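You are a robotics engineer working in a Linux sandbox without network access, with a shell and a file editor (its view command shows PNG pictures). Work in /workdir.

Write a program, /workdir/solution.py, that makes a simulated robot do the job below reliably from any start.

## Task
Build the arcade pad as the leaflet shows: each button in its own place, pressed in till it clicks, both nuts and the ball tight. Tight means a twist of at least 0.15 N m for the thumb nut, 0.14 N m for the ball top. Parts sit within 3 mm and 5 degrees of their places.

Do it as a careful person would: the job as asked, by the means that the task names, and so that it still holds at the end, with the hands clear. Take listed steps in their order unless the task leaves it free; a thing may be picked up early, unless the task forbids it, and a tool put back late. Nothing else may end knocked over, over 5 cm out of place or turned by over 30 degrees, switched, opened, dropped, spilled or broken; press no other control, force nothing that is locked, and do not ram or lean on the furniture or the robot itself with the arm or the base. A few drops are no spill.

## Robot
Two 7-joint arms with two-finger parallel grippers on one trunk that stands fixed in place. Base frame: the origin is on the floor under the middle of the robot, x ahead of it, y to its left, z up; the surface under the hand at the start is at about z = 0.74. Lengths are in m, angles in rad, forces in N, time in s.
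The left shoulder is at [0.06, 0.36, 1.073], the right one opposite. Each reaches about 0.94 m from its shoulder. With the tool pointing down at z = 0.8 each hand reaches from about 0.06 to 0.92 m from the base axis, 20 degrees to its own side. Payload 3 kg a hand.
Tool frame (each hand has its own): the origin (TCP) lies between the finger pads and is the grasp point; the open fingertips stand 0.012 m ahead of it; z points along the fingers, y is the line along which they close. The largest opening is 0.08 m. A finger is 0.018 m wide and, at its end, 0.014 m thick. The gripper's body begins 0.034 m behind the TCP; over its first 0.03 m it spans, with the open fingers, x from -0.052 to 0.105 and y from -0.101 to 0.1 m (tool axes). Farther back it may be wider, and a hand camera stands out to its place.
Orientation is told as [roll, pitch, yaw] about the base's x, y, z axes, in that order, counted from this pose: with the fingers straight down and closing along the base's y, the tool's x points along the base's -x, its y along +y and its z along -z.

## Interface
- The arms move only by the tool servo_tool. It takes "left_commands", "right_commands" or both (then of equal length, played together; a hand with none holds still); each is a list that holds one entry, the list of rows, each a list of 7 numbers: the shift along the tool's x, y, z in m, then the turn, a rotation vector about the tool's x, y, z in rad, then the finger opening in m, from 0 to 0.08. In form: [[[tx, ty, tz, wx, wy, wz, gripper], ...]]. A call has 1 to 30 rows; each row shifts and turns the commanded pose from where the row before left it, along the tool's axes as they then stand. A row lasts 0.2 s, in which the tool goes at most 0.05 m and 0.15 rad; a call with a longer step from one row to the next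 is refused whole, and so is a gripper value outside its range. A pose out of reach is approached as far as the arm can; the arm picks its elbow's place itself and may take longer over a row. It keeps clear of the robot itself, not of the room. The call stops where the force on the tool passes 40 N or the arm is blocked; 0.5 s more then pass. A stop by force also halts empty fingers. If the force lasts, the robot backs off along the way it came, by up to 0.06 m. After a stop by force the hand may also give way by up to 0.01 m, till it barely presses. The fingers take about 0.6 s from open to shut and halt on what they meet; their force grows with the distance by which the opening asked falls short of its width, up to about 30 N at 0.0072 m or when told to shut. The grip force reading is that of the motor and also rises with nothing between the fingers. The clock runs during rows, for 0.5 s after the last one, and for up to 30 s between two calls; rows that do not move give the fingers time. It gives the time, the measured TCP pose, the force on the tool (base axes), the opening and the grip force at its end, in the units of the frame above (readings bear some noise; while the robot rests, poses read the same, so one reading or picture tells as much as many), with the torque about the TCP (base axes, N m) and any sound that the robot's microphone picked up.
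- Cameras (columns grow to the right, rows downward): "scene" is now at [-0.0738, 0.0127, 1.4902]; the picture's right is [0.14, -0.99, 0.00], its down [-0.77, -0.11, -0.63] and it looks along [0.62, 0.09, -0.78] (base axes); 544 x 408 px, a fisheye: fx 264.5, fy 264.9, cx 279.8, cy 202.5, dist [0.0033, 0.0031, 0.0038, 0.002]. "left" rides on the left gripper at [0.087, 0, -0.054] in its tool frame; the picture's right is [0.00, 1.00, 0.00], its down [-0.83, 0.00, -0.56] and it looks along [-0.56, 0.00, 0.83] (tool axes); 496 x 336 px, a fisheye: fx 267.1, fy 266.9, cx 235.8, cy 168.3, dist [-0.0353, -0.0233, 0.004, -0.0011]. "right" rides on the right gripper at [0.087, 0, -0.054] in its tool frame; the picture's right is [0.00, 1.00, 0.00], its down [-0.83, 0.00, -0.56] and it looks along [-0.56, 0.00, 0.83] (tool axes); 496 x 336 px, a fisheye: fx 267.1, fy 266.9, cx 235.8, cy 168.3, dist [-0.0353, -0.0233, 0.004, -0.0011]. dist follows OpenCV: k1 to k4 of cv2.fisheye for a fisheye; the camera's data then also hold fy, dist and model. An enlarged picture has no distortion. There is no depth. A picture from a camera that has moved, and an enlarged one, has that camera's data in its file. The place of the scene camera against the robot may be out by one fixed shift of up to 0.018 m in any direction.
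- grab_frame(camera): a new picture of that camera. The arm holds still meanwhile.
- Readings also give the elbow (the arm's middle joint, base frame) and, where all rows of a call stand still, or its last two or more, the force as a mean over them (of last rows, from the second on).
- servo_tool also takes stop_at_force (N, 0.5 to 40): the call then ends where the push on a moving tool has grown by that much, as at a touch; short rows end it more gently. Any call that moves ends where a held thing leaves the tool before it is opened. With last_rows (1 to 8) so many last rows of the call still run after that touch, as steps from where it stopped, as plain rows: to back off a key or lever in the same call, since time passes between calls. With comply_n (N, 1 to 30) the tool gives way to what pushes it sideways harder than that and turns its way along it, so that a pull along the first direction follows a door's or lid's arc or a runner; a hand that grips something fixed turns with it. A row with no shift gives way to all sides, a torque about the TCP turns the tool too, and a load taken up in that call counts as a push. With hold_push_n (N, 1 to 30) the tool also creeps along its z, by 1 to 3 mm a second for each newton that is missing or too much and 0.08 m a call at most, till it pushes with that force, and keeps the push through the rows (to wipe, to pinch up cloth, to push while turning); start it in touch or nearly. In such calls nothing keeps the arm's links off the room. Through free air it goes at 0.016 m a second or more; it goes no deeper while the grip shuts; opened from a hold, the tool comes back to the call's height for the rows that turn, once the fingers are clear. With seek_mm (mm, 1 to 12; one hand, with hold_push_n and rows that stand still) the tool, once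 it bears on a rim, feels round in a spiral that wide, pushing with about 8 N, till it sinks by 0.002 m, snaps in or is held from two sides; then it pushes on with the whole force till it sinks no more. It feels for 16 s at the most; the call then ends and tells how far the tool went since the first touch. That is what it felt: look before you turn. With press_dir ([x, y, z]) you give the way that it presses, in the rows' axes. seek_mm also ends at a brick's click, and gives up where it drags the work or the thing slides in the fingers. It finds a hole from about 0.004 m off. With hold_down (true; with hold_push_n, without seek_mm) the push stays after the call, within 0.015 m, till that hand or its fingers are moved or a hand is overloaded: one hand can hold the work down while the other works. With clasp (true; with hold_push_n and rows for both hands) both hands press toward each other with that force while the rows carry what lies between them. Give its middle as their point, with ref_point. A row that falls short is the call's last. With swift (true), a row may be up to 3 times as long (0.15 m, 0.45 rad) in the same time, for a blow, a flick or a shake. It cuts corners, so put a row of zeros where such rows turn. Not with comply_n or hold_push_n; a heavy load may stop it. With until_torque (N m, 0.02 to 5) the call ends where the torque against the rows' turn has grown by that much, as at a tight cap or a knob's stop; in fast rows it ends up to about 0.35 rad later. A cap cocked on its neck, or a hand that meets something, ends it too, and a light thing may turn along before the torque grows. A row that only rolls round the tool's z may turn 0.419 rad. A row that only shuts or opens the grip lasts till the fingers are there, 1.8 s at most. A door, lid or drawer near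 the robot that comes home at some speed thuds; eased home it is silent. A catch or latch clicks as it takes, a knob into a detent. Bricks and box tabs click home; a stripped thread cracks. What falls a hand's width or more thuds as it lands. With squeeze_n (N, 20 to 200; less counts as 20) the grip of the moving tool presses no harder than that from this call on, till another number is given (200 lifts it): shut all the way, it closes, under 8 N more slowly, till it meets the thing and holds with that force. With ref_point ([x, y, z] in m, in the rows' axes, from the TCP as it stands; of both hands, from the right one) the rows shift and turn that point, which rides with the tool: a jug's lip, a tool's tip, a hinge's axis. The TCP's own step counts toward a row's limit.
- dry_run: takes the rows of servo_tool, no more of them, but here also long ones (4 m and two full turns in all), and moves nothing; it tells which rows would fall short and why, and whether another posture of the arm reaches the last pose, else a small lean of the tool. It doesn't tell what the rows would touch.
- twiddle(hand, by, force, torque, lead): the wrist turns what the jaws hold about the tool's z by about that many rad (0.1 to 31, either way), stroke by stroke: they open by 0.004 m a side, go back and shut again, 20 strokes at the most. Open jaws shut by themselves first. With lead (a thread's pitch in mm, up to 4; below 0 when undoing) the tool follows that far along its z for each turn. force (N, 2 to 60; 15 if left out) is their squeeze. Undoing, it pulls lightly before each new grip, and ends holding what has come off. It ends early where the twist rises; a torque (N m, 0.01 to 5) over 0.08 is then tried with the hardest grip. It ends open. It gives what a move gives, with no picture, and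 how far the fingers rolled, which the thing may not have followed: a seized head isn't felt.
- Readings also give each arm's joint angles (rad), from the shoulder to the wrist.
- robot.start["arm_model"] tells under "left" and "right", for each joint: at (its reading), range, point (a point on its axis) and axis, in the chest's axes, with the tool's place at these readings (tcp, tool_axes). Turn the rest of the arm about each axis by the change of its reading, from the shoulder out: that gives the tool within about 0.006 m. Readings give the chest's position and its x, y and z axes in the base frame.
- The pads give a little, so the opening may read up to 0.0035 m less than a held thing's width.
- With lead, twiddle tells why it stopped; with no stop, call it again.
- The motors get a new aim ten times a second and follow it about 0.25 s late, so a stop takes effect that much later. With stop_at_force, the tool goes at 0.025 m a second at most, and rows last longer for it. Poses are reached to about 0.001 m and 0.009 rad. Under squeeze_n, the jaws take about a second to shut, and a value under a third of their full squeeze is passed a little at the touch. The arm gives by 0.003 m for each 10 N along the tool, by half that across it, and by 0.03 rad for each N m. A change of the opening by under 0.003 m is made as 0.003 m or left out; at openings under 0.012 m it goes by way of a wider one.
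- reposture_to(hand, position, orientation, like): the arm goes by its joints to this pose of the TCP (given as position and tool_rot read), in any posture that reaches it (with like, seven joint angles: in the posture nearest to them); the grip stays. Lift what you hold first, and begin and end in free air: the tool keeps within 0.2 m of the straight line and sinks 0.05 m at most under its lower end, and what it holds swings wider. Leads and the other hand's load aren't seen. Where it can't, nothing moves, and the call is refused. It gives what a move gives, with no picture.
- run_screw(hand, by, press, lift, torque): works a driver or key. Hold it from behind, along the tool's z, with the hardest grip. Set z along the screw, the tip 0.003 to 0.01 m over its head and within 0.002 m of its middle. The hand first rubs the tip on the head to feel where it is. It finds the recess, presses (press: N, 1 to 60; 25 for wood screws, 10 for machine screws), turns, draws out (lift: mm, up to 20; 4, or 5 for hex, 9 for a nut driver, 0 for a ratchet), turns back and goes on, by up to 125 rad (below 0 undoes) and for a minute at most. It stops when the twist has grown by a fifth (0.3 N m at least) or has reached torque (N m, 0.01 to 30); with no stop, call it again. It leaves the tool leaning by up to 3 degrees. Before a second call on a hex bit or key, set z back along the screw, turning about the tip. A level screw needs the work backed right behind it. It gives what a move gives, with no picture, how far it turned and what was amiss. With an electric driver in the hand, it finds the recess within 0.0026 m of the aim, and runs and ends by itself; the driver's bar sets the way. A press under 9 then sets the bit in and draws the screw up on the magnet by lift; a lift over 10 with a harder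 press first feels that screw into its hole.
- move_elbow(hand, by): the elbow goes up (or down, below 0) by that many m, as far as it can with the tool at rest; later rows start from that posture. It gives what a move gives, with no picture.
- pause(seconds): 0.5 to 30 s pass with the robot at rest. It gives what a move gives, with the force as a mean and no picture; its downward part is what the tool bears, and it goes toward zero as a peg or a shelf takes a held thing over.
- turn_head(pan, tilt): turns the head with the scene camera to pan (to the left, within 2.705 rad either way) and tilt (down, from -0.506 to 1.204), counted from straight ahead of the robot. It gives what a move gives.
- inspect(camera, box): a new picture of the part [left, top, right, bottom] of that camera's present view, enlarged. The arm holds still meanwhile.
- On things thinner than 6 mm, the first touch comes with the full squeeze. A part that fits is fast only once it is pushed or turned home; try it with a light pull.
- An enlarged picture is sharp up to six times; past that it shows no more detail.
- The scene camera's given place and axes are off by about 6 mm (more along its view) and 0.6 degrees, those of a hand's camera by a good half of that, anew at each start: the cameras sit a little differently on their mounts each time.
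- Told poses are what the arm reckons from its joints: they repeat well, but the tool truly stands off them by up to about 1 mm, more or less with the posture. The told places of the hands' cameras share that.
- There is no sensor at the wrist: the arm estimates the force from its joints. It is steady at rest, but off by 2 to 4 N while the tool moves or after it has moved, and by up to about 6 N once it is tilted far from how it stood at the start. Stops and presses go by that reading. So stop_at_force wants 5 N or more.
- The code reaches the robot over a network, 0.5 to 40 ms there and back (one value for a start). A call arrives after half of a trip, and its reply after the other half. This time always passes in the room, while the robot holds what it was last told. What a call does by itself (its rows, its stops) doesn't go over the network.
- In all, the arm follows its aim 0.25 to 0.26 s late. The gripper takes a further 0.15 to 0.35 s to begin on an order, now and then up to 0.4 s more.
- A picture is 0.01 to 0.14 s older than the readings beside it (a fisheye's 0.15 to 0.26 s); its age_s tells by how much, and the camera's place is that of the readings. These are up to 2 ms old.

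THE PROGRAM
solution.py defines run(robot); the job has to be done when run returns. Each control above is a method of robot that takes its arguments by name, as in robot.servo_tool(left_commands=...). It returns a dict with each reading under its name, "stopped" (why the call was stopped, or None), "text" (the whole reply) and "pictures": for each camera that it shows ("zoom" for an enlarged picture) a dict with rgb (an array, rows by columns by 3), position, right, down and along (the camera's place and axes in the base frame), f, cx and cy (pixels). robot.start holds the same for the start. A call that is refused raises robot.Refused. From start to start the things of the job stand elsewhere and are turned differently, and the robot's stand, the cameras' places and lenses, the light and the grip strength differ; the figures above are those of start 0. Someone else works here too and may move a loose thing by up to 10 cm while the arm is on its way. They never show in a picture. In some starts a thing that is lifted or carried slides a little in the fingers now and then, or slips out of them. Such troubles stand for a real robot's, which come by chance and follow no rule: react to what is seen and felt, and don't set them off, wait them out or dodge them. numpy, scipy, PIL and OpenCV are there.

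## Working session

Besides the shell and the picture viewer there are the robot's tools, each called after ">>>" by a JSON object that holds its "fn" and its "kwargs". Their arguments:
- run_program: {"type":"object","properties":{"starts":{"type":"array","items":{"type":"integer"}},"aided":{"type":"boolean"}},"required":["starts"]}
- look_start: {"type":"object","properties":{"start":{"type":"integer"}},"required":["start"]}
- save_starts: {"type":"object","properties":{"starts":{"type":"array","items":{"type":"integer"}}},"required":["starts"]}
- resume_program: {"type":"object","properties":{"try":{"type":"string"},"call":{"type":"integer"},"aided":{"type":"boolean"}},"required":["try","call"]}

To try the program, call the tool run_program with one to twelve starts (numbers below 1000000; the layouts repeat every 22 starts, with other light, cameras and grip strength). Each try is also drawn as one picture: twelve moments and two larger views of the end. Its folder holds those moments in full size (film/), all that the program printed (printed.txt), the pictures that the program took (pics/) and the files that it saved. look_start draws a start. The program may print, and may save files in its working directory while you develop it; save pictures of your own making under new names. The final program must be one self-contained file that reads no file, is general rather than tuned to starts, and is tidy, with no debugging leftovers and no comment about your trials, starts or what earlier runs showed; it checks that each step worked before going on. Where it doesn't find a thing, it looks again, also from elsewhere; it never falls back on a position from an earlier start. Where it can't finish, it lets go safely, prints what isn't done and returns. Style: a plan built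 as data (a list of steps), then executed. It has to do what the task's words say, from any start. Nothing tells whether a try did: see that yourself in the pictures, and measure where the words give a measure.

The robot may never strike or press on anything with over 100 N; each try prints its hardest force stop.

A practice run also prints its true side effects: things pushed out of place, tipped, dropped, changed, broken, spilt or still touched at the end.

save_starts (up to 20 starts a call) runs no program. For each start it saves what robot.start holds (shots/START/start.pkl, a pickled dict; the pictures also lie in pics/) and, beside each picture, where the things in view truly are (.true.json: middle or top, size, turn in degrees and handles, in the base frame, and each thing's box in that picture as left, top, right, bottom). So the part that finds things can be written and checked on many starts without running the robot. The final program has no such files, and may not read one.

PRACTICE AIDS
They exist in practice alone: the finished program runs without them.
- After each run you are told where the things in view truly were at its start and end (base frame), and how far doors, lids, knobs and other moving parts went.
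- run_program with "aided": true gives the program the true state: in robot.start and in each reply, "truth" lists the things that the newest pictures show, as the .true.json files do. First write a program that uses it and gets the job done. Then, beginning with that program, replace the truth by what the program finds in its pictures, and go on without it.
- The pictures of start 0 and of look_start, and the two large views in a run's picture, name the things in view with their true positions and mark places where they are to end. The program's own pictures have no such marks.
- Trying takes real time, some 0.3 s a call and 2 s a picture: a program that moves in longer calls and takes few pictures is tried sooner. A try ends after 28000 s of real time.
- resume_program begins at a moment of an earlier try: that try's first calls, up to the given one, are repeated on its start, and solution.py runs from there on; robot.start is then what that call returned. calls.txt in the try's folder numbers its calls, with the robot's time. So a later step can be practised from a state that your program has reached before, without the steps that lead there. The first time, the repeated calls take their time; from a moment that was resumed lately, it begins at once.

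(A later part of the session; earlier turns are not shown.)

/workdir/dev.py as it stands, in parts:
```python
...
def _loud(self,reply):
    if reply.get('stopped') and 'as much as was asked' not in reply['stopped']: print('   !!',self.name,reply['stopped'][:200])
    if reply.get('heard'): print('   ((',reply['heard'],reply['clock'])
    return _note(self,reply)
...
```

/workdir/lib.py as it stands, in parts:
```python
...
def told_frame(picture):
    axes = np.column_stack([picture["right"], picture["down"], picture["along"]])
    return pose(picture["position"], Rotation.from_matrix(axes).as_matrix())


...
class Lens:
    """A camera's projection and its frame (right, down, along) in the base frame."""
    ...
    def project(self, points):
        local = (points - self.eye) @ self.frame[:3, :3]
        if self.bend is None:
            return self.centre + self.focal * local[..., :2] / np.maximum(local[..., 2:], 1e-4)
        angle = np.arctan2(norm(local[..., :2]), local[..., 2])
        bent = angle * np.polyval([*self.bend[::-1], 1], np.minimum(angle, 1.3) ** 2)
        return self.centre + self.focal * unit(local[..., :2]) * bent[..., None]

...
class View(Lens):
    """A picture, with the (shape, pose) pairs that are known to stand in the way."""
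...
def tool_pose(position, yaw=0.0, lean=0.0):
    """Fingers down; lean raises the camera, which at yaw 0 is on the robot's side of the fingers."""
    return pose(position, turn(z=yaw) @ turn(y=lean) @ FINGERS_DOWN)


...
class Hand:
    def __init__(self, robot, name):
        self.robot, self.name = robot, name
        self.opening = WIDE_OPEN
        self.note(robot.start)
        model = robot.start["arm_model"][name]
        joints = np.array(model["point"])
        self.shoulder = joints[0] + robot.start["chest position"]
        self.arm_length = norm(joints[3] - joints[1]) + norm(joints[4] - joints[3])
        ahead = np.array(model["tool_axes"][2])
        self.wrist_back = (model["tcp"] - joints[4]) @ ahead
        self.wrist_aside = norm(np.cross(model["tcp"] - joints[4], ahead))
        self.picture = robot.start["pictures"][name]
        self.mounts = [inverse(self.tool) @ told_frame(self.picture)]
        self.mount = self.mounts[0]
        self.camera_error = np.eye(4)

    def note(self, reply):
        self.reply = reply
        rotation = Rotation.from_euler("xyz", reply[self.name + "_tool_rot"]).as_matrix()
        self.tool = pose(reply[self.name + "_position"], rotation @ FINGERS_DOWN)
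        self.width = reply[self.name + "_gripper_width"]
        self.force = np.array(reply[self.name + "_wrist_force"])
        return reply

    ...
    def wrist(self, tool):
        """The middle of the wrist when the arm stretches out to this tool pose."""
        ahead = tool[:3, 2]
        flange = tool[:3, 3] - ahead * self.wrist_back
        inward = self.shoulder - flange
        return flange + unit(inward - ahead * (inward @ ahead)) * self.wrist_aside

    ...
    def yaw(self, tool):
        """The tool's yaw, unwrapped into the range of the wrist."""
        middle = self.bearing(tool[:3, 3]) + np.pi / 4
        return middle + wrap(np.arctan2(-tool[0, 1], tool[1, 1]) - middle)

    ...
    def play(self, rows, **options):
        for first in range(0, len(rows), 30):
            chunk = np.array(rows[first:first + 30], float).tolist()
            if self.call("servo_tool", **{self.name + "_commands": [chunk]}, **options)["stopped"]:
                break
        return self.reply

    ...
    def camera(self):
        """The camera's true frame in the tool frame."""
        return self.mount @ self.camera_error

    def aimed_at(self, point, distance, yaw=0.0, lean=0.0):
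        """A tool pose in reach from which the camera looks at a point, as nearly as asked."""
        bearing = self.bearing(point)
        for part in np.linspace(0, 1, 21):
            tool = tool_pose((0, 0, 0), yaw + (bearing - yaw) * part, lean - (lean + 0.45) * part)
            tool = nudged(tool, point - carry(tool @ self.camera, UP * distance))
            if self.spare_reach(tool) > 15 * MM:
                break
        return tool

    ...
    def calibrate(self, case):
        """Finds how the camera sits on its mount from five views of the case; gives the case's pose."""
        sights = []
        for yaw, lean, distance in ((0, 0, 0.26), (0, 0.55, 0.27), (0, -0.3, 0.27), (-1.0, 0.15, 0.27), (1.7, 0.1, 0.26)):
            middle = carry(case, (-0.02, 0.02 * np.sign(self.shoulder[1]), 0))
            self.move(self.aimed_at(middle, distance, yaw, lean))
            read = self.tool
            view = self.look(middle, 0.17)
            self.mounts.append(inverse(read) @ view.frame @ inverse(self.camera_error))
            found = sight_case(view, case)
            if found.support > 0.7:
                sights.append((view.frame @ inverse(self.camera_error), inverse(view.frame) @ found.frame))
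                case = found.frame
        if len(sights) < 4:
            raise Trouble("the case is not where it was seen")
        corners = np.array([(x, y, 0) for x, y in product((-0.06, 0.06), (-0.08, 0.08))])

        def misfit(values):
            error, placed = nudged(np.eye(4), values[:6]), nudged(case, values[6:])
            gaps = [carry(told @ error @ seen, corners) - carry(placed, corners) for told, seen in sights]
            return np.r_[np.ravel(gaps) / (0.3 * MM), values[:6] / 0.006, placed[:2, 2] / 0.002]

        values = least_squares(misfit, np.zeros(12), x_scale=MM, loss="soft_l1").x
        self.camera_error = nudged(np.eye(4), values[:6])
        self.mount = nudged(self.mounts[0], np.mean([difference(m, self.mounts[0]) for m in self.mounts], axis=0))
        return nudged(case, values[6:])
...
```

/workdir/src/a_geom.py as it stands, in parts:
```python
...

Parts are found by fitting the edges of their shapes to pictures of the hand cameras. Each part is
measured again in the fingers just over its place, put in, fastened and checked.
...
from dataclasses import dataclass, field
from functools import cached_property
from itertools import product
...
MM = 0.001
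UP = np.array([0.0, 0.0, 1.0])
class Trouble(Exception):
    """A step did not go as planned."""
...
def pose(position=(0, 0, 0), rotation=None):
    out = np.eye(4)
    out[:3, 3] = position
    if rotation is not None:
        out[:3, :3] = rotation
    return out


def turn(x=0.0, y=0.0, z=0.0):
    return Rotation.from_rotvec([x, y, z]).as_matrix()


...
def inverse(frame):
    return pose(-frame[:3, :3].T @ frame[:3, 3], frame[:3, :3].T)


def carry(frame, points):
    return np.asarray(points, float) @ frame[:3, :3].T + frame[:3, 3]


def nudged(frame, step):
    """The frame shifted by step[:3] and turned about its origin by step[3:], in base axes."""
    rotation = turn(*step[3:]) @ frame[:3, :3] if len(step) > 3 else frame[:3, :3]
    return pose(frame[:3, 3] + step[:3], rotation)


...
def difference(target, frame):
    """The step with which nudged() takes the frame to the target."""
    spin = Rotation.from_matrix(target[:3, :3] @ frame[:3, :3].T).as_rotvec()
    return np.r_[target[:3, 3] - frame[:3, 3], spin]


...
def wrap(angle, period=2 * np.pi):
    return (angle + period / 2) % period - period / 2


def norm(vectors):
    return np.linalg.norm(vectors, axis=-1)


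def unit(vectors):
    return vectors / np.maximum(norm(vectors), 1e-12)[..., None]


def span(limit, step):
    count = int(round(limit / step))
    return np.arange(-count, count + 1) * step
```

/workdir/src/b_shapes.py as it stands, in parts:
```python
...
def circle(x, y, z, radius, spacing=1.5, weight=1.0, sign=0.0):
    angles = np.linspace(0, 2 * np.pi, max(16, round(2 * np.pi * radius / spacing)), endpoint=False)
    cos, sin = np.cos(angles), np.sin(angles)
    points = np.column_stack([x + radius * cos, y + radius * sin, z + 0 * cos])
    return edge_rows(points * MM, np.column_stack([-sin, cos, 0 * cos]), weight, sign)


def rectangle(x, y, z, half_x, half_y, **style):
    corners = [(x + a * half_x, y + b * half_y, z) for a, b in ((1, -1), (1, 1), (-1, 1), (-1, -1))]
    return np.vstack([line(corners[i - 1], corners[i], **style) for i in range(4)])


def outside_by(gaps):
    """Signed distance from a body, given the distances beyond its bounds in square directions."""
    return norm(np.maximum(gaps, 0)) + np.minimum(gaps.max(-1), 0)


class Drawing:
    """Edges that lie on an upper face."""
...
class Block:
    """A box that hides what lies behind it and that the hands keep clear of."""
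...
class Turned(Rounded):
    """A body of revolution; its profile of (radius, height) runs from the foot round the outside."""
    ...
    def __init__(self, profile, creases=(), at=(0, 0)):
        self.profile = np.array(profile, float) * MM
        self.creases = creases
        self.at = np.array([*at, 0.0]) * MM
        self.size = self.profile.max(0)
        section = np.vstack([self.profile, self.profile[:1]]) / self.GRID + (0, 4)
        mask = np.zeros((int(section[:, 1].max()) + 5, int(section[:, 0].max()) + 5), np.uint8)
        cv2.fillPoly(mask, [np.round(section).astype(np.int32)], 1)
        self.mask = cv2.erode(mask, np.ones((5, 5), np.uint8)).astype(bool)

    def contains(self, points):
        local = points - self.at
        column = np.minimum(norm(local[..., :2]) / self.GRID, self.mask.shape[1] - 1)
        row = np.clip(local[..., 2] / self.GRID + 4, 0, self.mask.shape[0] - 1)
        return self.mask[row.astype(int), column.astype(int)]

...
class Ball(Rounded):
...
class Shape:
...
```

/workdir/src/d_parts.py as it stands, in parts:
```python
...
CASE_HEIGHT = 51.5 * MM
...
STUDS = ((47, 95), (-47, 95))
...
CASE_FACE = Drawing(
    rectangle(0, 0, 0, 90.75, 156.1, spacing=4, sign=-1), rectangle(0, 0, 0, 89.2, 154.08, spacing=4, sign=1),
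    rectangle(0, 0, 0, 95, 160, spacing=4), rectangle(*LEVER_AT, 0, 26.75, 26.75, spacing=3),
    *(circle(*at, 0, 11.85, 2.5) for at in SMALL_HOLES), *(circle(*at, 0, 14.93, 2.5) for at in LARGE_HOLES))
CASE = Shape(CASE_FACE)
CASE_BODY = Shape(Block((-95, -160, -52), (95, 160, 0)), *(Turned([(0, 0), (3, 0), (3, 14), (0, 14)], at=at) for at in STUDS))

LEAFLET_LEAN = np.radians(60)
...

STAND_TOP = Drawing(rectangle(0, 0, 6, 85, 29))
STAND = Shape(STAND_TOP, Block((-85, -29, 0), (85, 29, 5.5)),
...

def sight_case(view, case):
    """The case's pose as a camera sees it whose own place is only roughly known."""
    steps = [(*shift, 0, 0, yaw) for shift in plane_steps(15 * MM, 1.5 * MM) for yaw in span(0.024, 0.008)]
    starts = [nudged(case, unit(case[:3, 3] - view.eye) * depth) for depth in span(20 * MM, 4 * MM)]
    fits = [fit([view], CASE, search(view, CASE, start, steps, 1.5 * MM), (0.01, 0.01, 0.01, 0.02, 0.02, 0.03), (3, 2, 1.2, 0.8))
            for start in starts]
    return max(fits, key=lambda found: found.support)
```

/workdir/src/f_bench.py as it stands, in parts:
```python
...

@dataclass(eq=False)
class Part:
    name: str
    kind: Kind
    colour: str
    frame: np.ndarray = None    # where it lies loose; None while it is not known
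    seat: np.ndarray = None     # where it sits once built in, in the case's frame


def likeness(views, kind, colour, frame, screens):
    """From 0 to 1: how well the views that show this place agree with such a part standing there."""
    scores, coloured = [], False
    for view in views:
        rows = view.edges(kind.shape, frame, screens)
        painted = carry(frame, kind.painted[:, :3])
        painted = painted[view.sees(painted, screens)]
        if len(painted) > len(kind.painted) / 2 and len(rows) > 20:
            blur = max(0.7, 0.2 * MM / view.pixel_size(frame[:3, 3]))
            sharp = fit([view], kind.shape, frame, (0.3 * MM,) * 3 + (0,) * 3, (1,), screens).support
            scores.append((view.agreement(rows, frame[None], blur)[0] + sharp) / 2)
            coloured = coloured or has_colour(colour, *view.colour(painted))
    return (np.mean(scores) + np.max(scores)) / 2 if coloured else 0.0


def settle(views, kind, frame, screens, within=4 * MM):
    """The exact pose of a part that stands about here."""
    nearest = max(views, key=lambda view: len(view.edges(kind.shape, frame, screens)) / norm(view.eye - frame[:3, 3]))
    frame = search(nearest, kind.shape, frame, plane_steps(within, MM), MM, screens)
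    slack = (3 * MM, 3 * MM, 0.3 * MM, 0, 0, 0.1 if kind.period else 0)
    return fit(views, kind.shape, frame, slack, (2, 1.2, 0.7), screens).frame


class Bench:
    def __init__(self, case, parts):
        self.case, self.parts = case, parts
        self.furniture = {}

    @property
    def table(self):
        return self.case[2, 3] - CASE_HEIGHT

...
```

```bash
cd /workdir
python - <<'E'
s=open('src/b_shapes.py').read()
s=s.replace('''        self.size = self.profile.max(0)
''','''        self.size = self.profile.max(0)
        self.shoulders = np.array([corner for corner in self.profile if not (self.profile > corner - 1e-9).all(1).sum() > 1])
''')
s=s.replace('''        local = points - self.at
        height = np.maximum(local[..., 2] - self.size[1], -local[..., 2])
        return outside_by(np.stack([norm(local[..., :2]) - self.size[0], height], axis=-1))
''','''        local = points - self.at
        section = np.stack([norm(local[..., :2]), local[..., 2]], axis=-1)
        return np.maximum(outside_by(section[..., None, :] - self.shoulders).min(-1), -local[..., 2])
''')
open('src/b_shapes.py','w').write(s)

s=open('src/d_parts.py').read()
s=s.replace('''CASE = Shape(CASE_FACE)
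CASE_BODY = Shape(Block((-95, -160, -52), (95, 160, 0)), *(Turned([(0, 0), (3, 0), (3, 14), (0, 14)], at=at) for at in STUDS))
''','''CASE_STUDS = [Turned([(0, 0), (3, 0), (3, 13), (2, 14), (0, 14)], at=at) for at in STUDS]
CASE = Shape(CASE_FACE)
CASE_BODY = Shape(Block((-95, -160, -52), (95, 160, 0)), *CASE_STUDS)
TABLE = Shape(Block((-900, -900, -200), (900, 900, -CASE_HEIGHT / MM)), Block((330, -900, -60), (900, 900, 70)))
''')
s=s.replace('''STAND_TOP = ''','''RACK = Shape(Block((-55, -25, -14), (55, 25, 0)))
STAND_TOP = ''')
i=s.index('@dataclass(eq=False)'); j=s.index('def sight_case')
s=s[:i]+'''@dataclass(eq=False)
class Kind:
    """What the parts of one shape have in common; lengths in mm."""
    shape: Shape
    outline: np.ndarray     # a flat edge to seek it by
    painted: np.ndarray     # points that show its colour
    radius: float
    height: float
    width: float            # between the pads that hold it
    waist: float            # the height at which they hold it
    bite: float             # how far the fingertips reach past the waist
    entry: float            # its height over its seat as it has to be lined up
    release: float          # its height over its seat as it is let go
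    threaded: bool = False
    rest: float = 0.0       # its height over the table as it is laid out
    period: float = 0.0     # the turn after which it looks the same; 0 for a round part

    def middle(self, frame):
        return carry(frame, UP * self.height * MM / 2)


def button_kind(body, flange, cap, top):
    dome = [(cap * r, 28 + (top - 28) * z) for r, z in ((1, 0), (0.93, 0.37), (0.7, 0.71), (0.4, 0.92), (0, 1))]
    profile = [(0, 0), (body - 0.8, 0), (body, 0.8), (body, 20), (flange, 20), (flange, 22.4), (flange - 0.5, 23.5),
               (flange - 1.6, 24), (cap, 24), *dome]
    return Kind(Shape(Turned(profile, creases=(8, 9))), circle(0, 0, 22, flange), circle(0, 0, 27, 0.7 * cap),
                radius=flange, height=top, width=2 * flange, waist=22, bite=7, entry=20, release=13)


def tube(bore, *outside, creases):
    return Shape(Turned([(bore, 0), *outside, (bore, outside[-1][1]), (bore, 0)], creases))


LARGE_BUTTON = button_kind(14.45, 16.6, 12.07, 31)
SMALL_BUTTON = button_kind(11.45, 13.7, 9.12, 30.5)
LEVER_TOP = np.vstack([rectangle(0, 0, 20.2, 26, 26), circle(0, 0, 20.2, 8.62, 1)])
SHAFT = Turned([(0, 20), (4.43, 20), (4.43, 58.1), (3.7, 58.8), (2.76, 58.8), (2.76, 68.1), (1.8, 69.1), (0, 69.1)])
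LEVER = Kind(Shape(Drawing(LEVER_TOP), Block((-25.7, -25.7, 0), (25.7, 25.7, 19.9)), SHAFT), LEVER_TOP, circle(0, 0, 20.2, 18),
             radius=37, height=69, width=8.9, waist=45, bite=9, entry=20.2, release=0, period=np.pi / 2)
PLATE_TOP = np.vstack([rectangle(0, 0, 5, 61.9, 27.6), circle(0, 0, 5, 7.8, 1), *(circle(x, 0, 5, 3.7, 1) for x in (-47, 47))])
PLATE = Kind(Shape(Drawing(PLATE_TOP), Block((-61.6, -27.3, 0), (61.6, 27.3, 4.7))), PLATE_TOP, circle(0, 0, 5, 18),
             radius=68, height=5, width=56, waist=2.5, bite=5, entry=14, release=7.5, rest=14, period=np.pi)
NUT = Kind(tube(3.26, (6, 0), (6, 5), (10.46, 5), (10.46, 15), (9.46, 16), creases=(5, 6)),
           np.vstack([circle(0, 0, 15, 10.46), circle(0, 0, 15, 3.26)]), circle(0, 0, 12, 9.3),
           radius=10.5, height=16, width=20.9, waist=10.5, bite=5.5, entry=9, release=7, threaded=True)
SLEEVE = Kind(tube(4.85, (5.95, 0), (6.75, 0.8), (6.75, 37.2), (5.95, 38), creases=(5,)),
              circle(0, 0, 37, 6.4), circle(0, 0, 34, 5.5),
              radius=6.75, height=38, width=13.5, waist=27, bite=9, entry=49, release=0)
WASHER = Kind(tube(7.38, (19, 0), (19, 3), creases=(3,)), circle(0, 0, 2, 19), circle(0, 0, 3, 14),
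              radius=19, height=3, width=38, waist=1.5, bite=4.5, entry=33, release=5.5, rest=20)
BALL = Kind(Shape(Ball(17.4, 15.7)), circle(0, 0, 15.7, 18), circle(0, 0, 15.7, 9),
            radius=17.4, height=33, width=34.8, waist=15.7, bite=9, entry=10.5, release=8, threaded=True)


'''+s[j:]
open('src/d_parts.py','w').write(s)
E
cat > src/e_hand.py <<'E'
# ---------------------------------------------------------------- one arm with its gripper and camera

FINGERS_DOWN = np.diag([-1.0, 1.0, -1.0])
FINGERTIP = 12 * MM
WIDE_OPEN = 0.08
PALM = Block((-21, -101, -100), (21, 101, -34))
HOUSING = np.vstack([PALM.skin(9 * MM), Block((21, -17, -85), (110, 17, -48)).skin(9 * MM),
                     Block((-52, -35, -85), (-21, 35, -45)).skin(9 * MM),
                     *(circle(0, 0, z, radius, 15)[:, :3] for z, radius in ((-105, 46), (-130, 90), (-170, 90), (-240, 60)))])
WRIST = np.vstack([circle(0, 0, 62 * np.sin(angle), 62 * np.cos(angle), 15)[:, :3] for angle in span(1.4, 0.35)])


def tool_pose(position, yaw=0.0, lean=0.0):
    """Fingers down; lean raises the camera, which at yaw 0 is on the robot's side of the fingers."""
    return pose(position, turn(z=yaw) @ turn(y=lean) @ FINGERS_DOWN)


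def finger_blocks(opening):
    half = opening / MM / 2
    blocks = []
    for wide, inner, outer, back, front in ((9, 0, 14, -6, 12), (10.5, 5, 20, -16, -5), (11, 10, 27, -45, -16)):
        blocks.append(Block((-wide, half + inner, back), (wide, half + outer, front)))
        blocks.append(Block((-wide, -half - outer, back), (wide, -half - inner, front)))
    return blocks


@lru_cache
def finger_skin(opening):
    return np.vstack([block.skin(5 * MM) for block in finger_blocks(opening)])


class Hand:
    def __init__(self, robot, name):
        self.robot, self.name = robot, name
        self.opening = WIDE_OPEN
        self.sounds = []
        self.note(robot.start)
        model = robot.start["arm_model"][name]
        joints = np.array(model["point"])
        self.shoulder = joints[0] + robot.start["chest position"]
        self.side = np.sign(self.shoulder[1])
        self.arm_length = norm(joints[3] - joints[1]) + norm(joints[4] - joints[3])
        ahead = np.array(model["tool_axes"][2])
        self.wrist_back = (model["tcp"] - joints[4]) @ ahead
        self.wrist_aside = norm(np.cross(model["tcp"] - joints[4], ahead))
        self.picture = robot.start["pictures"][name]
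        self.mount = inverse(self.tool) @ told_frame(self.picture)
        self.camera_error = np.eye(4)
        self.home = tool_pose(self.shoulder + (0.39, 0.17 * self.side, -0.02))

    def note(self, reply):
        rotation = Rotation.from_euler("xyz", reply[self.name + "_tool_rot"]).as_matrix()
        self.tool = pose(reply[self.name + "_position"], rotation @ FINGERS_DOWN)
        self.width = reply[self.name + "_gripper_width"]
        self.force = np.array(reply[self.name + "_wrist_force"])
        self.stopped = reply["stopped"] or ""
        self.sounds.append(str(reply.get("heard", "")))
        self.reply = reply  #DBG
        if reply.get("heard") or (self.stopped and "as much as was asked" not in self.stopped): log("   !!", self.name, reply.get("heard"), self.stopped[:170])  #DBG

    def call(self, control, **arguments):
        self.note(getattr(self.robot, control)(**arguments))

    def bearing(self, point):
        return np.arctan2(*(point - self.shoulder)[1::-1])

    def wrist(self, tool):
        """The middle of the wrist when the arm stretches out to this tool pose."""
        ahead = tool[:3, 2]
        flange = tool[:3, 3] - ahead * self.wrist_back
        inward = self.shoulder - flange
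        return flange + unit(inward - ahead * (inward @ ahead)) * self.wrist_aside

    def spare_reach(self, tool):
        return self.arm_length - norm(self.wrist(tool) - self.shoulder)

    def yaw(self, tool):
        """The tool's yaw, unwrapped into the range of the wrist."""
        middle = self.bearing(tool[:3, 3]) + np.pi / 4
        return middle + wrap(np.arctan2(-tool[0, 1], tool[1, 1]) - middle)

    def skin(self, tool, opening):
        """Points on the outside of the hand and the wrist."""
        return np.vstack([carry(tool, finger_skin(round(opening, 3))), carry(tool, HOUSING), self.wrist(tool) + WRIST])

    def path(self, start, target, stride):
        """Poses along a straight line, turning the way that the wrist can and drawn in where reach ends."""
        yaws = self.yaw(start), self.yaw(target)
        first, last = (turn(z=-yaw) @ end[:3, :3] for yaw, end in zip(yaws, (start, target)))
        spin = Rotation.from_matrix(last @ first.T).as_rotvec()
        shift = target[:3, 3] - start[:3, 3]
        count = int(max(norm(shift) / stride, (abs(yaws[1] - yaws[0]) + norm(spin)) / 0.14)) + 1
        poses = []
        for part in np.arange(1, count) / count:
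            way = pose(start[:3, 3] + shift * part, turn(z=np.interp(part, (0, 1), yaws)) @ turn(*spin * part) @ first)
            inward = unit((self.shoulder - way[:3, 3]) * (1, 1, 0))
            poses.append(nudged(way, inward * max(0, -self.spare_reach(way))))
        return poses + [target]

    def rows(self, targets, stride):
        rows, now = [], self.tool
        for target in targets:
            for way in self.path(now, target, stride):
                step = inverse(now) @ way
                rows.append([*step[:3, 3], *Rotation.from_matrix(step[:3, :3]).as_rotvec(), self.opening])
                now = way
        return rows

    def still(self, count):
        return [[0, 0, 0, 0, 0, 0, self.opening]] * count

    def play(self, rows, **options):
        """Runs rows of servo_tool; tells whether they ran to their end."""
        for first in range(0, len(rows), 30):
            chunk = np.array(rows[first:first + 30], float).tolist()
            self.call("servo_tool", **{self.name + "_commands": [chunk]}, **options)
            if self.stopped:
                return False
        return True

    def move(self, *targets, stride=0.035):
        if not self.play(self.rows(targets, stride) + self.still(3)):
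            raise Trouble(f"the {self.name} hand {self.stopped}")

    def feel(self, *targets, stride=MM, force=5.0):
        """Moves slowly till something is touched; tells whether the way was free."""
        free = self.play(self.rows(targets, stride) + self.still(2), stop_at_force=force)
        if not free:
            self.play(self.still(2))
        return free

    def grip(self, opening):
        self.opening = min(opening, WIDE_OPEN)
        self.play(self.still(6))

    @property
    def camera(self):
        """The camera's true frame in the tool frame."""
        return self.mount @ self.camera_error

    def aimed_at(self, point, distance, yaw=0.0, lean=0.0):
        """A tool pose in reach from which the camera looks at a point, as nearly as asked."""
        bearing = self.bearing(point)
        for part in np.linspace(0, 1, 21):
            tool = tool_pose((0, 0, 0), yaw + (bearing - yaw) * part, lean - (lean + 0.45) * part)
            tool = nudged(tool, point - carry(tool @ self.camera, UP * distance))
            if self.spare_reach(tool) > 15 * MM:
                break
        return tool

    def look(self, point, half_width):
        """A picture of the square of that half width (m) round a point."""
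        lens = Lens(self.picture, self.tool @ self.camera)
        half = lens.focal[0] * np.arctan2(half_width, norm(point - lens.eye))
        half = np.clip(half, 42, lens.size[1] / 2)
        centre = np.clip(lens.project(np.asarray(point)), half, lens.size - half)
        box = [int(value) for value in (*(centre - half), *(centre + half))]
        picture = self.robot.inspect(camera=self.name, box=box)["pictures"]["zoom"]
        told = told_frame(picture)
        self.tool = told @ inverse(self.mount)
        return View(picture, told @ self.camera_error, [(Shape(PALM, *finger_blocks(self.width)), self.tool)])

    def calibrate(self, case):
        """Finds how the camera sits on its mount from five views of the case; gives the case's pose."""
        sights, mounts = [], []
        self.camera_error = np.eye(4)
        for yaw, lean in ((0, 0), (0, 0.55), (0, -0.3), (-1.0, 0.15), (1.7, 0.1)):
            middle = carry(case, (-0.02, 0.02 * self.side, 0))
            self.move(self.aimed_at(middle, 0.265, yaw, lean))
            read = self.tool
            view = self.look(middle, 0.17)
            mounts.append(inverse(read) @ view.frame)
            found = sight_case(view, case)
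            if found.support > 0.7:
                sights.append((view.frame, inverse(view.frame) @ found.frame))
                case = found.frame
        if len(sights) < 4:
            raise Trouble("the case is not where it was seen")
        corners = np.array([(x, y, 0) for x, y in product((-0.06, 0.06), (-0.08, 0.08))])

        def misfit(values):
            error, placed = nudged(np.eye(4), values[:6]), nudged(case, values[6:])
            gaps = [carry(told @ error @ seen, corners) - carry(placed, corners) for told, seen in sights]
            return np.r_[np.ravel(gaps) / (0.3 * MM), values[:6] / 0.006, placed[:2, 2] / 0.002]

        values = least_squares(misfit, np.zeros(12), x_scale=MM, loss="soft_l1").x
        self.camera_error = nudged(np.eye(4), values[:6])
        self.mount = nudged(self.mount, np.mean([difference(mount, self.mount) for mount in mounts], axis=0))
        return nudged(case, values[6:])


E
sed -i 's/from functools import cached_property/from functools import cached_property, lru_cache/' src/a_geom.py; cat src/f_bench.py | sed -n 1,60p
```

```text
# ---------------------------------------------------------------- what stands where

RECOGNISED = 0.45
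COLOURS = {"red": (2, 12), "orange": (24, 9), "yellow": (48, 9), "brass": (42, 14), "green": (128, 30), "blue": (220, 25)}


def has_colour(name, hue, saturation, brightness):
    if name in COLOURS:
        return saturation > 0.3 and abs(wrap(hue - COLOURS[name][0], 360)) < COLOURS[name][1]
    return saturation < 0.2 and {"white": brightness > 0.9, "grey": brightness > 0.3, "black": brightness < 0.65}[name]


@dataclass(eq=False)
class Part:
    name: str
    kind: Kind
    colour: str
    frame: np.ndarray = None    # where it lies loose; None while it is not known
    seat: np.ndarray = None     # where it sits once built in, in the case's frame


def likeness(views, kind, colour, frame, screens):
    """From 0 to 1: how well the views that show this place agree with such a part standing there."""
    scores, coloured = [], False
    for view in views:
        rows = view.edges(kind.shape, frame, screens)
        painted = carry(frame, kind.painted[:, :3])
        painted = painted[view.sees(painted, screens)]
        if len(painted) > len(kind.painted) / 2 and len(rows) > 20:
            blur = max(0.7, 0.2 * MM / view.pixel_size(frame[:3, 3]))
            sharp = fit([view], kind.shape, frame, (0.3 * MM,) * 3 + (0,) * 3, (1,), screens).support
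            scores.append((view.agreement(rows, frame[None], blur)[0] + sharp) / 2)
            coloured = coloured or has_colour(colour, *view.colour(painted))
    return (np.mean(scores) + np.max(scores)) / 2 if coloured else 0.0


def settle(views, kind, frame, screens, within=4 * MM):
    """The exact pose of a part that stands about here."""
    nearest = max(views, key=lambda view: len(view.edges(kind.shape, frame, screens)) / norm(view.eye - frame[:3, 3]))
    frame = search(nearest, kind.shape, frame, plane_steps(within, MM), MM, screens)
    slack = (3 * MM, 3 * MM, 0.3 * MM, 0, 0, 0.1 if kind.period else 0)
    return fit(views, kind.shape, frame, slack, (2, 1.2, 0.7), screens).frame


class Bench:
    def __init__(self, case, parts):
        self.case, self.parts = case, parts
        self.furniture = {}

    @property
    def table(self):
        return self.case[2, 3] - CASE_HEIGHT

    @property
    def fixtures(self):
        return [(CASE_BODY, self.case), *self.furniture.items()]

    def loose(self, but=None):
        return [part for part in self.parts if part.frame is not None and part is not but]
```

```bash
cd /workdir; ls; cat build.sh mk.sh last.sh; wc -l src/*; cat src/a_geom.py src/b_shapes.py
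```

```text
base0.py
build.sh
cache0.pkl
dev.py
e1.py
e2.py
e3.py
e3lib.py
e4.py
e4r.py
e5.py
e5r.py
g1.py
g2.pkl
g2.py
g3.pkl
g3.py
g4.py
g5.py
last.sh
lib.py
m.png
m2.png
m3.png
mk.sh
mont.py
pics
runs
shots
solution.py
src
start0
t1.py
t10.py
t2.py
t3.py
t4.py
t5.py
t6.py
t7.py
t8.py
t9.py
truth.pkl
util.py
worlds.pkl
cd /workdir; cat src/[a-z]_*.py > lib.py
cd /workdir; sh build.sh; cat lib.py dev.py $1 > solution.py
ls -d /workdir/runs/* | tail -1
   89 src/a_geom.py
  176 src/b_shapes.py
  230 src/c_view.py
   95 src/d_parts.py
  191 src/e_hand.py
  120 src/f_bench.py
  901 total
"""Builds the arcade pad in the order of its leaflet.

Parts are found by fitting the edges of their shapes to pictures of the hand cameras. Each part is
measured again in the fingers just over its place, put in, fastened and checked.
"""
from dataclasses import dataclass, field
from functools import cached_property, lru_cache
from itertools import product

import cv2
import numpy as np
from scipy.optimize import least_squares, linear_sum_assignment
from scipy.spatial.transform import Rotation

MM = 0.001
UP = np.array([0.0, 0.0, 1.0])


class Trouble(Exception):
    """A step did not go as planned."""


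# ---------------------------------------------------------------- poses (4 x 4 matrices)

def pose(position=(0, 0, 0), rotation=None):
    out = np.eye(4)
    out[:3, 3] = position
    if rotation is not None:
        out[:3, :3] = rotation
    return out


def turn(x=0.0, y=0.0, z=0.0):
    return Rotation.from_rotvec([x, y, z]).as_matrix()


def upright(x, y, z, yaw=0.0):
    return pose((x, y, z), turn(z=yaw))


def inverse(frame):
    return pose(-frame[:3, :3].T @ frame[:3, 3], frame[:3, :3].T)


def carry(frame, points):
    return np.asarray(points, float) @ frame[:3, :3].T + frame[:3, 3]


def nudged(frame, step):
    """The frame shifted by step[:3] and turned about its origin by step[3:], in base axes."""
    rotation = turn(*step[3:]) @ frame[:3, :3] if len(step) > 3 else frame[:3, :3]
    return pose(frame[:3, 3] + step[:3], rotation)


def raised(frame, height):
    return nudged(frame, UP * height)


def difference(target, frame):
    """The step with which nudged() takes the frame to the target."""
    spin = Rotation.from_matrix(target[:3, :3] @ frame[:3, :3].T).as_rotvec()
    return np.r_[target[:3, 3] - frame[:3, 3], spin]


def heading(frame):
    return np.arctan2(frame[1, 0], frame[0, 0])


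def tilt(frame):
    return np.arccos(np.clip(frame[2, 2], -1, 1))


def wrap(angle, period=2 * np.pi):
    return (angle + period / 2) % period - period / 2


def norm(vectors):
    return np.linalg.norm(vectors, axis=-1)


def unit(vectors):
    return vectors / np.maximum(norm(vectors), 1e-12)[..., None]


def span(limit, step):
    count = int(round(limit / step))
    return np.arange(-count, count + 1) * step


# ---------------------------------------------------------------- shapes
# Shapes are given in mm. Their edges are rows of point, tangent, weight and sign; a sign of 1
# means that the edge is brighter on its right-hand side as seen from above.

def edge_rows(points, tangents, weight=1.0, sign=0.0):
    count = len(points)
    return np.column_stack([points, np.broadcast_to(tangents, points.shape),
                            np.broadcast_to(weight, count), np.full(count, sign)])


def line(start, end, spacing=2.0, weight=1.0, sign=0.0):
    start, end = np.array(start, float), np.array(end, float)
    count = max(1, round(norm(end - start) / spacing))
    points = start + (end - start) * ((np.arange(count) + 0.5) / count)[:, None]
    return edge_rows(points * MM, unit(end - start), weight, sign)


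def circle(x, y, z, radius, spacing=1.5, weight=1.0, sign=0.0):
    angles = np.linspace(0, 2 * np.pi, max(16, round(2 * np.pi * radius / spacing)), endpoint=False)
    cos, sin = np.cos(angles), np.sin(angles)
    points = np.column_stack([x + radius * cos, y + radius * sin, z + 0 * cos])
    return edge_rows(points * MM, np.column_stack([-sin, cos, 0 * cos]), weight, sign)


def rectangle(x, y, z, half_x, half_y, **style):
    corners = [(x + a * half_x, y + b * half_y, z) for a, b in ((1, -1), (1, 1), (-1, 1), (-1, -1))]
    return np.vstack([line(corners[i - 1], corners[i], **style) for i in range(4)])


def outside_by(gaps):
    """Signed distance from a body, given the distances beyond its bounds in square directions."""
    return norm(np.maximum(gaps, 0)) + np.minimum(gaps.max(-1), 0)


class Drawing:
    """Edges that lie on an upper face."""

    def __init__(self, *edges):
        self.rows = np.vstack(edges)

    def edges(self, eye):
        return self.rows

    def hides(self, points, eye):
        return np.zeros(len(points), bool)

    def distance(self, points):
        return np.ones(points.shape[:-1])


class Block:
    """A box that hides what lies behind it and that the hands keep clear of."""

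    def __init__(self, low, high):
        self.low, self.high = np.array(low) * MM, np.array(high) * MM

    def edges(self, eye):
        return np.zeros((0, 8))

    def hides(self, points, eye):
        ray = eye - points + 1e-9
        low, high = (self.low - points) / ray, (self.high - points) / ray
        return np.maximum(low, high).min(1).clip(None, 1) > np.minimum(low, high).max(1).clip(0) + 0.003

    def distance(self, points):
        return outside_by(np.maximum(self.low - points, points - self.high))

    def skin(self, spacing):
        """Points spread over the faces."""
        ticks = [np.linspace(a, b, int((b - a) / spacing) + 2) for a, b in zip(self.low, self.high)]
        points = np.array(list(product(*ticks)))
        return points[self.distance(points) > -1e-6]


class Rounded:
    """A small body that hides what lies shortly behind it."""

    MARCH = np.r_[np.arange(0.8, 12, 0.8), np.arange(12, 90, 2.0)] * MM

    def hides(self, points, eye):
        hidden = self.distance(points) < self.MARCH[-1]
        near = points[hidden]
        hidden[hidden] = self.contains(near[:, None] + unit(eye - near)[:, None] * self.MARCH[:, None]).any(1)
        return hidden


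class Turned(Rounded):
    """A body of revolution; its profile of (radius, height) runs from the foot round the outside."""

    GRID = 0.1 * MM

    def __init__(self, profile, creases=(), at=(0, 0)):
        self.profile = np.array(profile, float) * MM
        self.creases = creases
        self.at = np.array([*at, 0.0]) * MM
        self.size = self.profile.max(0)
        self.shoulders = np.array([corner for corner in self.profile if not (self.profile > corner - 1e-9).all(1).sum() > 1])
        section = np.vstack([self.profile, self.profile[:1]]) / self.GRID + (0, 4)
        mask = np.zeros((int(section[:, 1].max()) + 5, int(section[:, 0].max()) + 5), np.uint8)
        cv2.fillPoly(mask, [np.round(section).astype(np.int32)], 1)
        self.mask = cv2.erode(mask, np.ones((5, 5), np.uint8)).astype(bool)

    def contains(self, points):
        local = points - self.at
        column = np.minimum(norm(local[..., :2]) / self.GRID, self.mask.shape[1] - 1)
        row = np.clip(local[..., 2] / self.GRID + 4, 0, self.mask.shape[0] - 1)
        return self.mask[row.astype(int), column.astype(int)]

    def distance(self, points):
        local = points - self.at
        section = np.stack([norm(local[..., :2]), local[..., 2]], axis=-1)
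        return np.maximum(outside_by(section[..., None, :] - self.shoulders).min(-1), -local[..., 2])

    def edges(self, eye):
        eye = eye - self.at
        reach, bearing = max(norm(eye[:2]), 1e-6), np.arctan2(eye[1], eye[0])
        radius, height = self.profile.T
        out, up = np.diff(height), -np.diff(radius)
        offset = up * (eye[2] - height[:-1]) - out * radius[:-1]
        spacing = np.clip(self.size[0] / MM / 11, 0.6, 1.4)
        rows = []
        for i in range(1, len(radius) - 1):
            ring = circle(0, 0, height[i] / MM, radius[i] / MM, spacing)
            toward = unit(ring[:, :2]) @ eye[:2]
            below, above = (out[k] * toward + offset[k] > 0 for k in (i - 1, i))
            rows.append(ring[below != above])
            if i in self.creases:
                rows.append(ring[below & above] * (1, 1, 1, 1, 1, 1, 0.4, 1))
        for i in np.flatnonzero(np.abs(offset) < np.abs(out) * reach):
            if np.hypot(out[i], up[i]) < 0.7 * spacing * MM:
                continue
            for side in (-1, 1):
                angle = bearing + side * np.arccos(-offset[i] / (out[i] * reach))
                ends = [(r * np.cos(angle), r * np.sin(angle), z) for r, z in self.profile[i:i + 2] / MM]
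                rows.append(line(*ends, spacing))
        rows = np.vstack(rows)
        rows[:, :3] += self.at
        return rows


class Ball(Rounded):
    def __init__(self, radius, height):
        self.radius, self.centre = radius * MM, UP * height * MM

    def contains(self, points):
        return self.distance(points) < -0.3 * MM

    def distance(self, points):
        return norm(points - self.centre) - self.radius

    def edges(self, eye):
        distance = norm(eye - self.centre)
        ahead = (eye - self.centre) / distance
        across = unit(np.cross(ahead, (0.3, 0.9, 0.1)))
        axes = np.column_stack([across, np.cross(ahead, across), ahead])
        near = self.radius ** 2 / distance
        rows = circle(0, 0, near / MM, np.sqrt(self.radius ** 2 - near ** 2) / MM, 1.0)
        rows[:, :3] = rows[:, :3] @ axes.T + self.centre
        rows[:, 3:6] = rows[:, 3:6] @ axes.T
        return rows


class Shape:
    def __init__(self, *pieces):
        self.pieces = pieces

    def hides(self, points, eye):
        return np.any([piece.hides(points, eye) for piece in self.pieces], axis=0)

    def distance(self, points):
        return np.min([piece.distance(points) for piece in self.pieces], axis=0)

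    def edges(self, eye):
        return np.vstack([piece.edges(eye) for piece in self.pieces])
```

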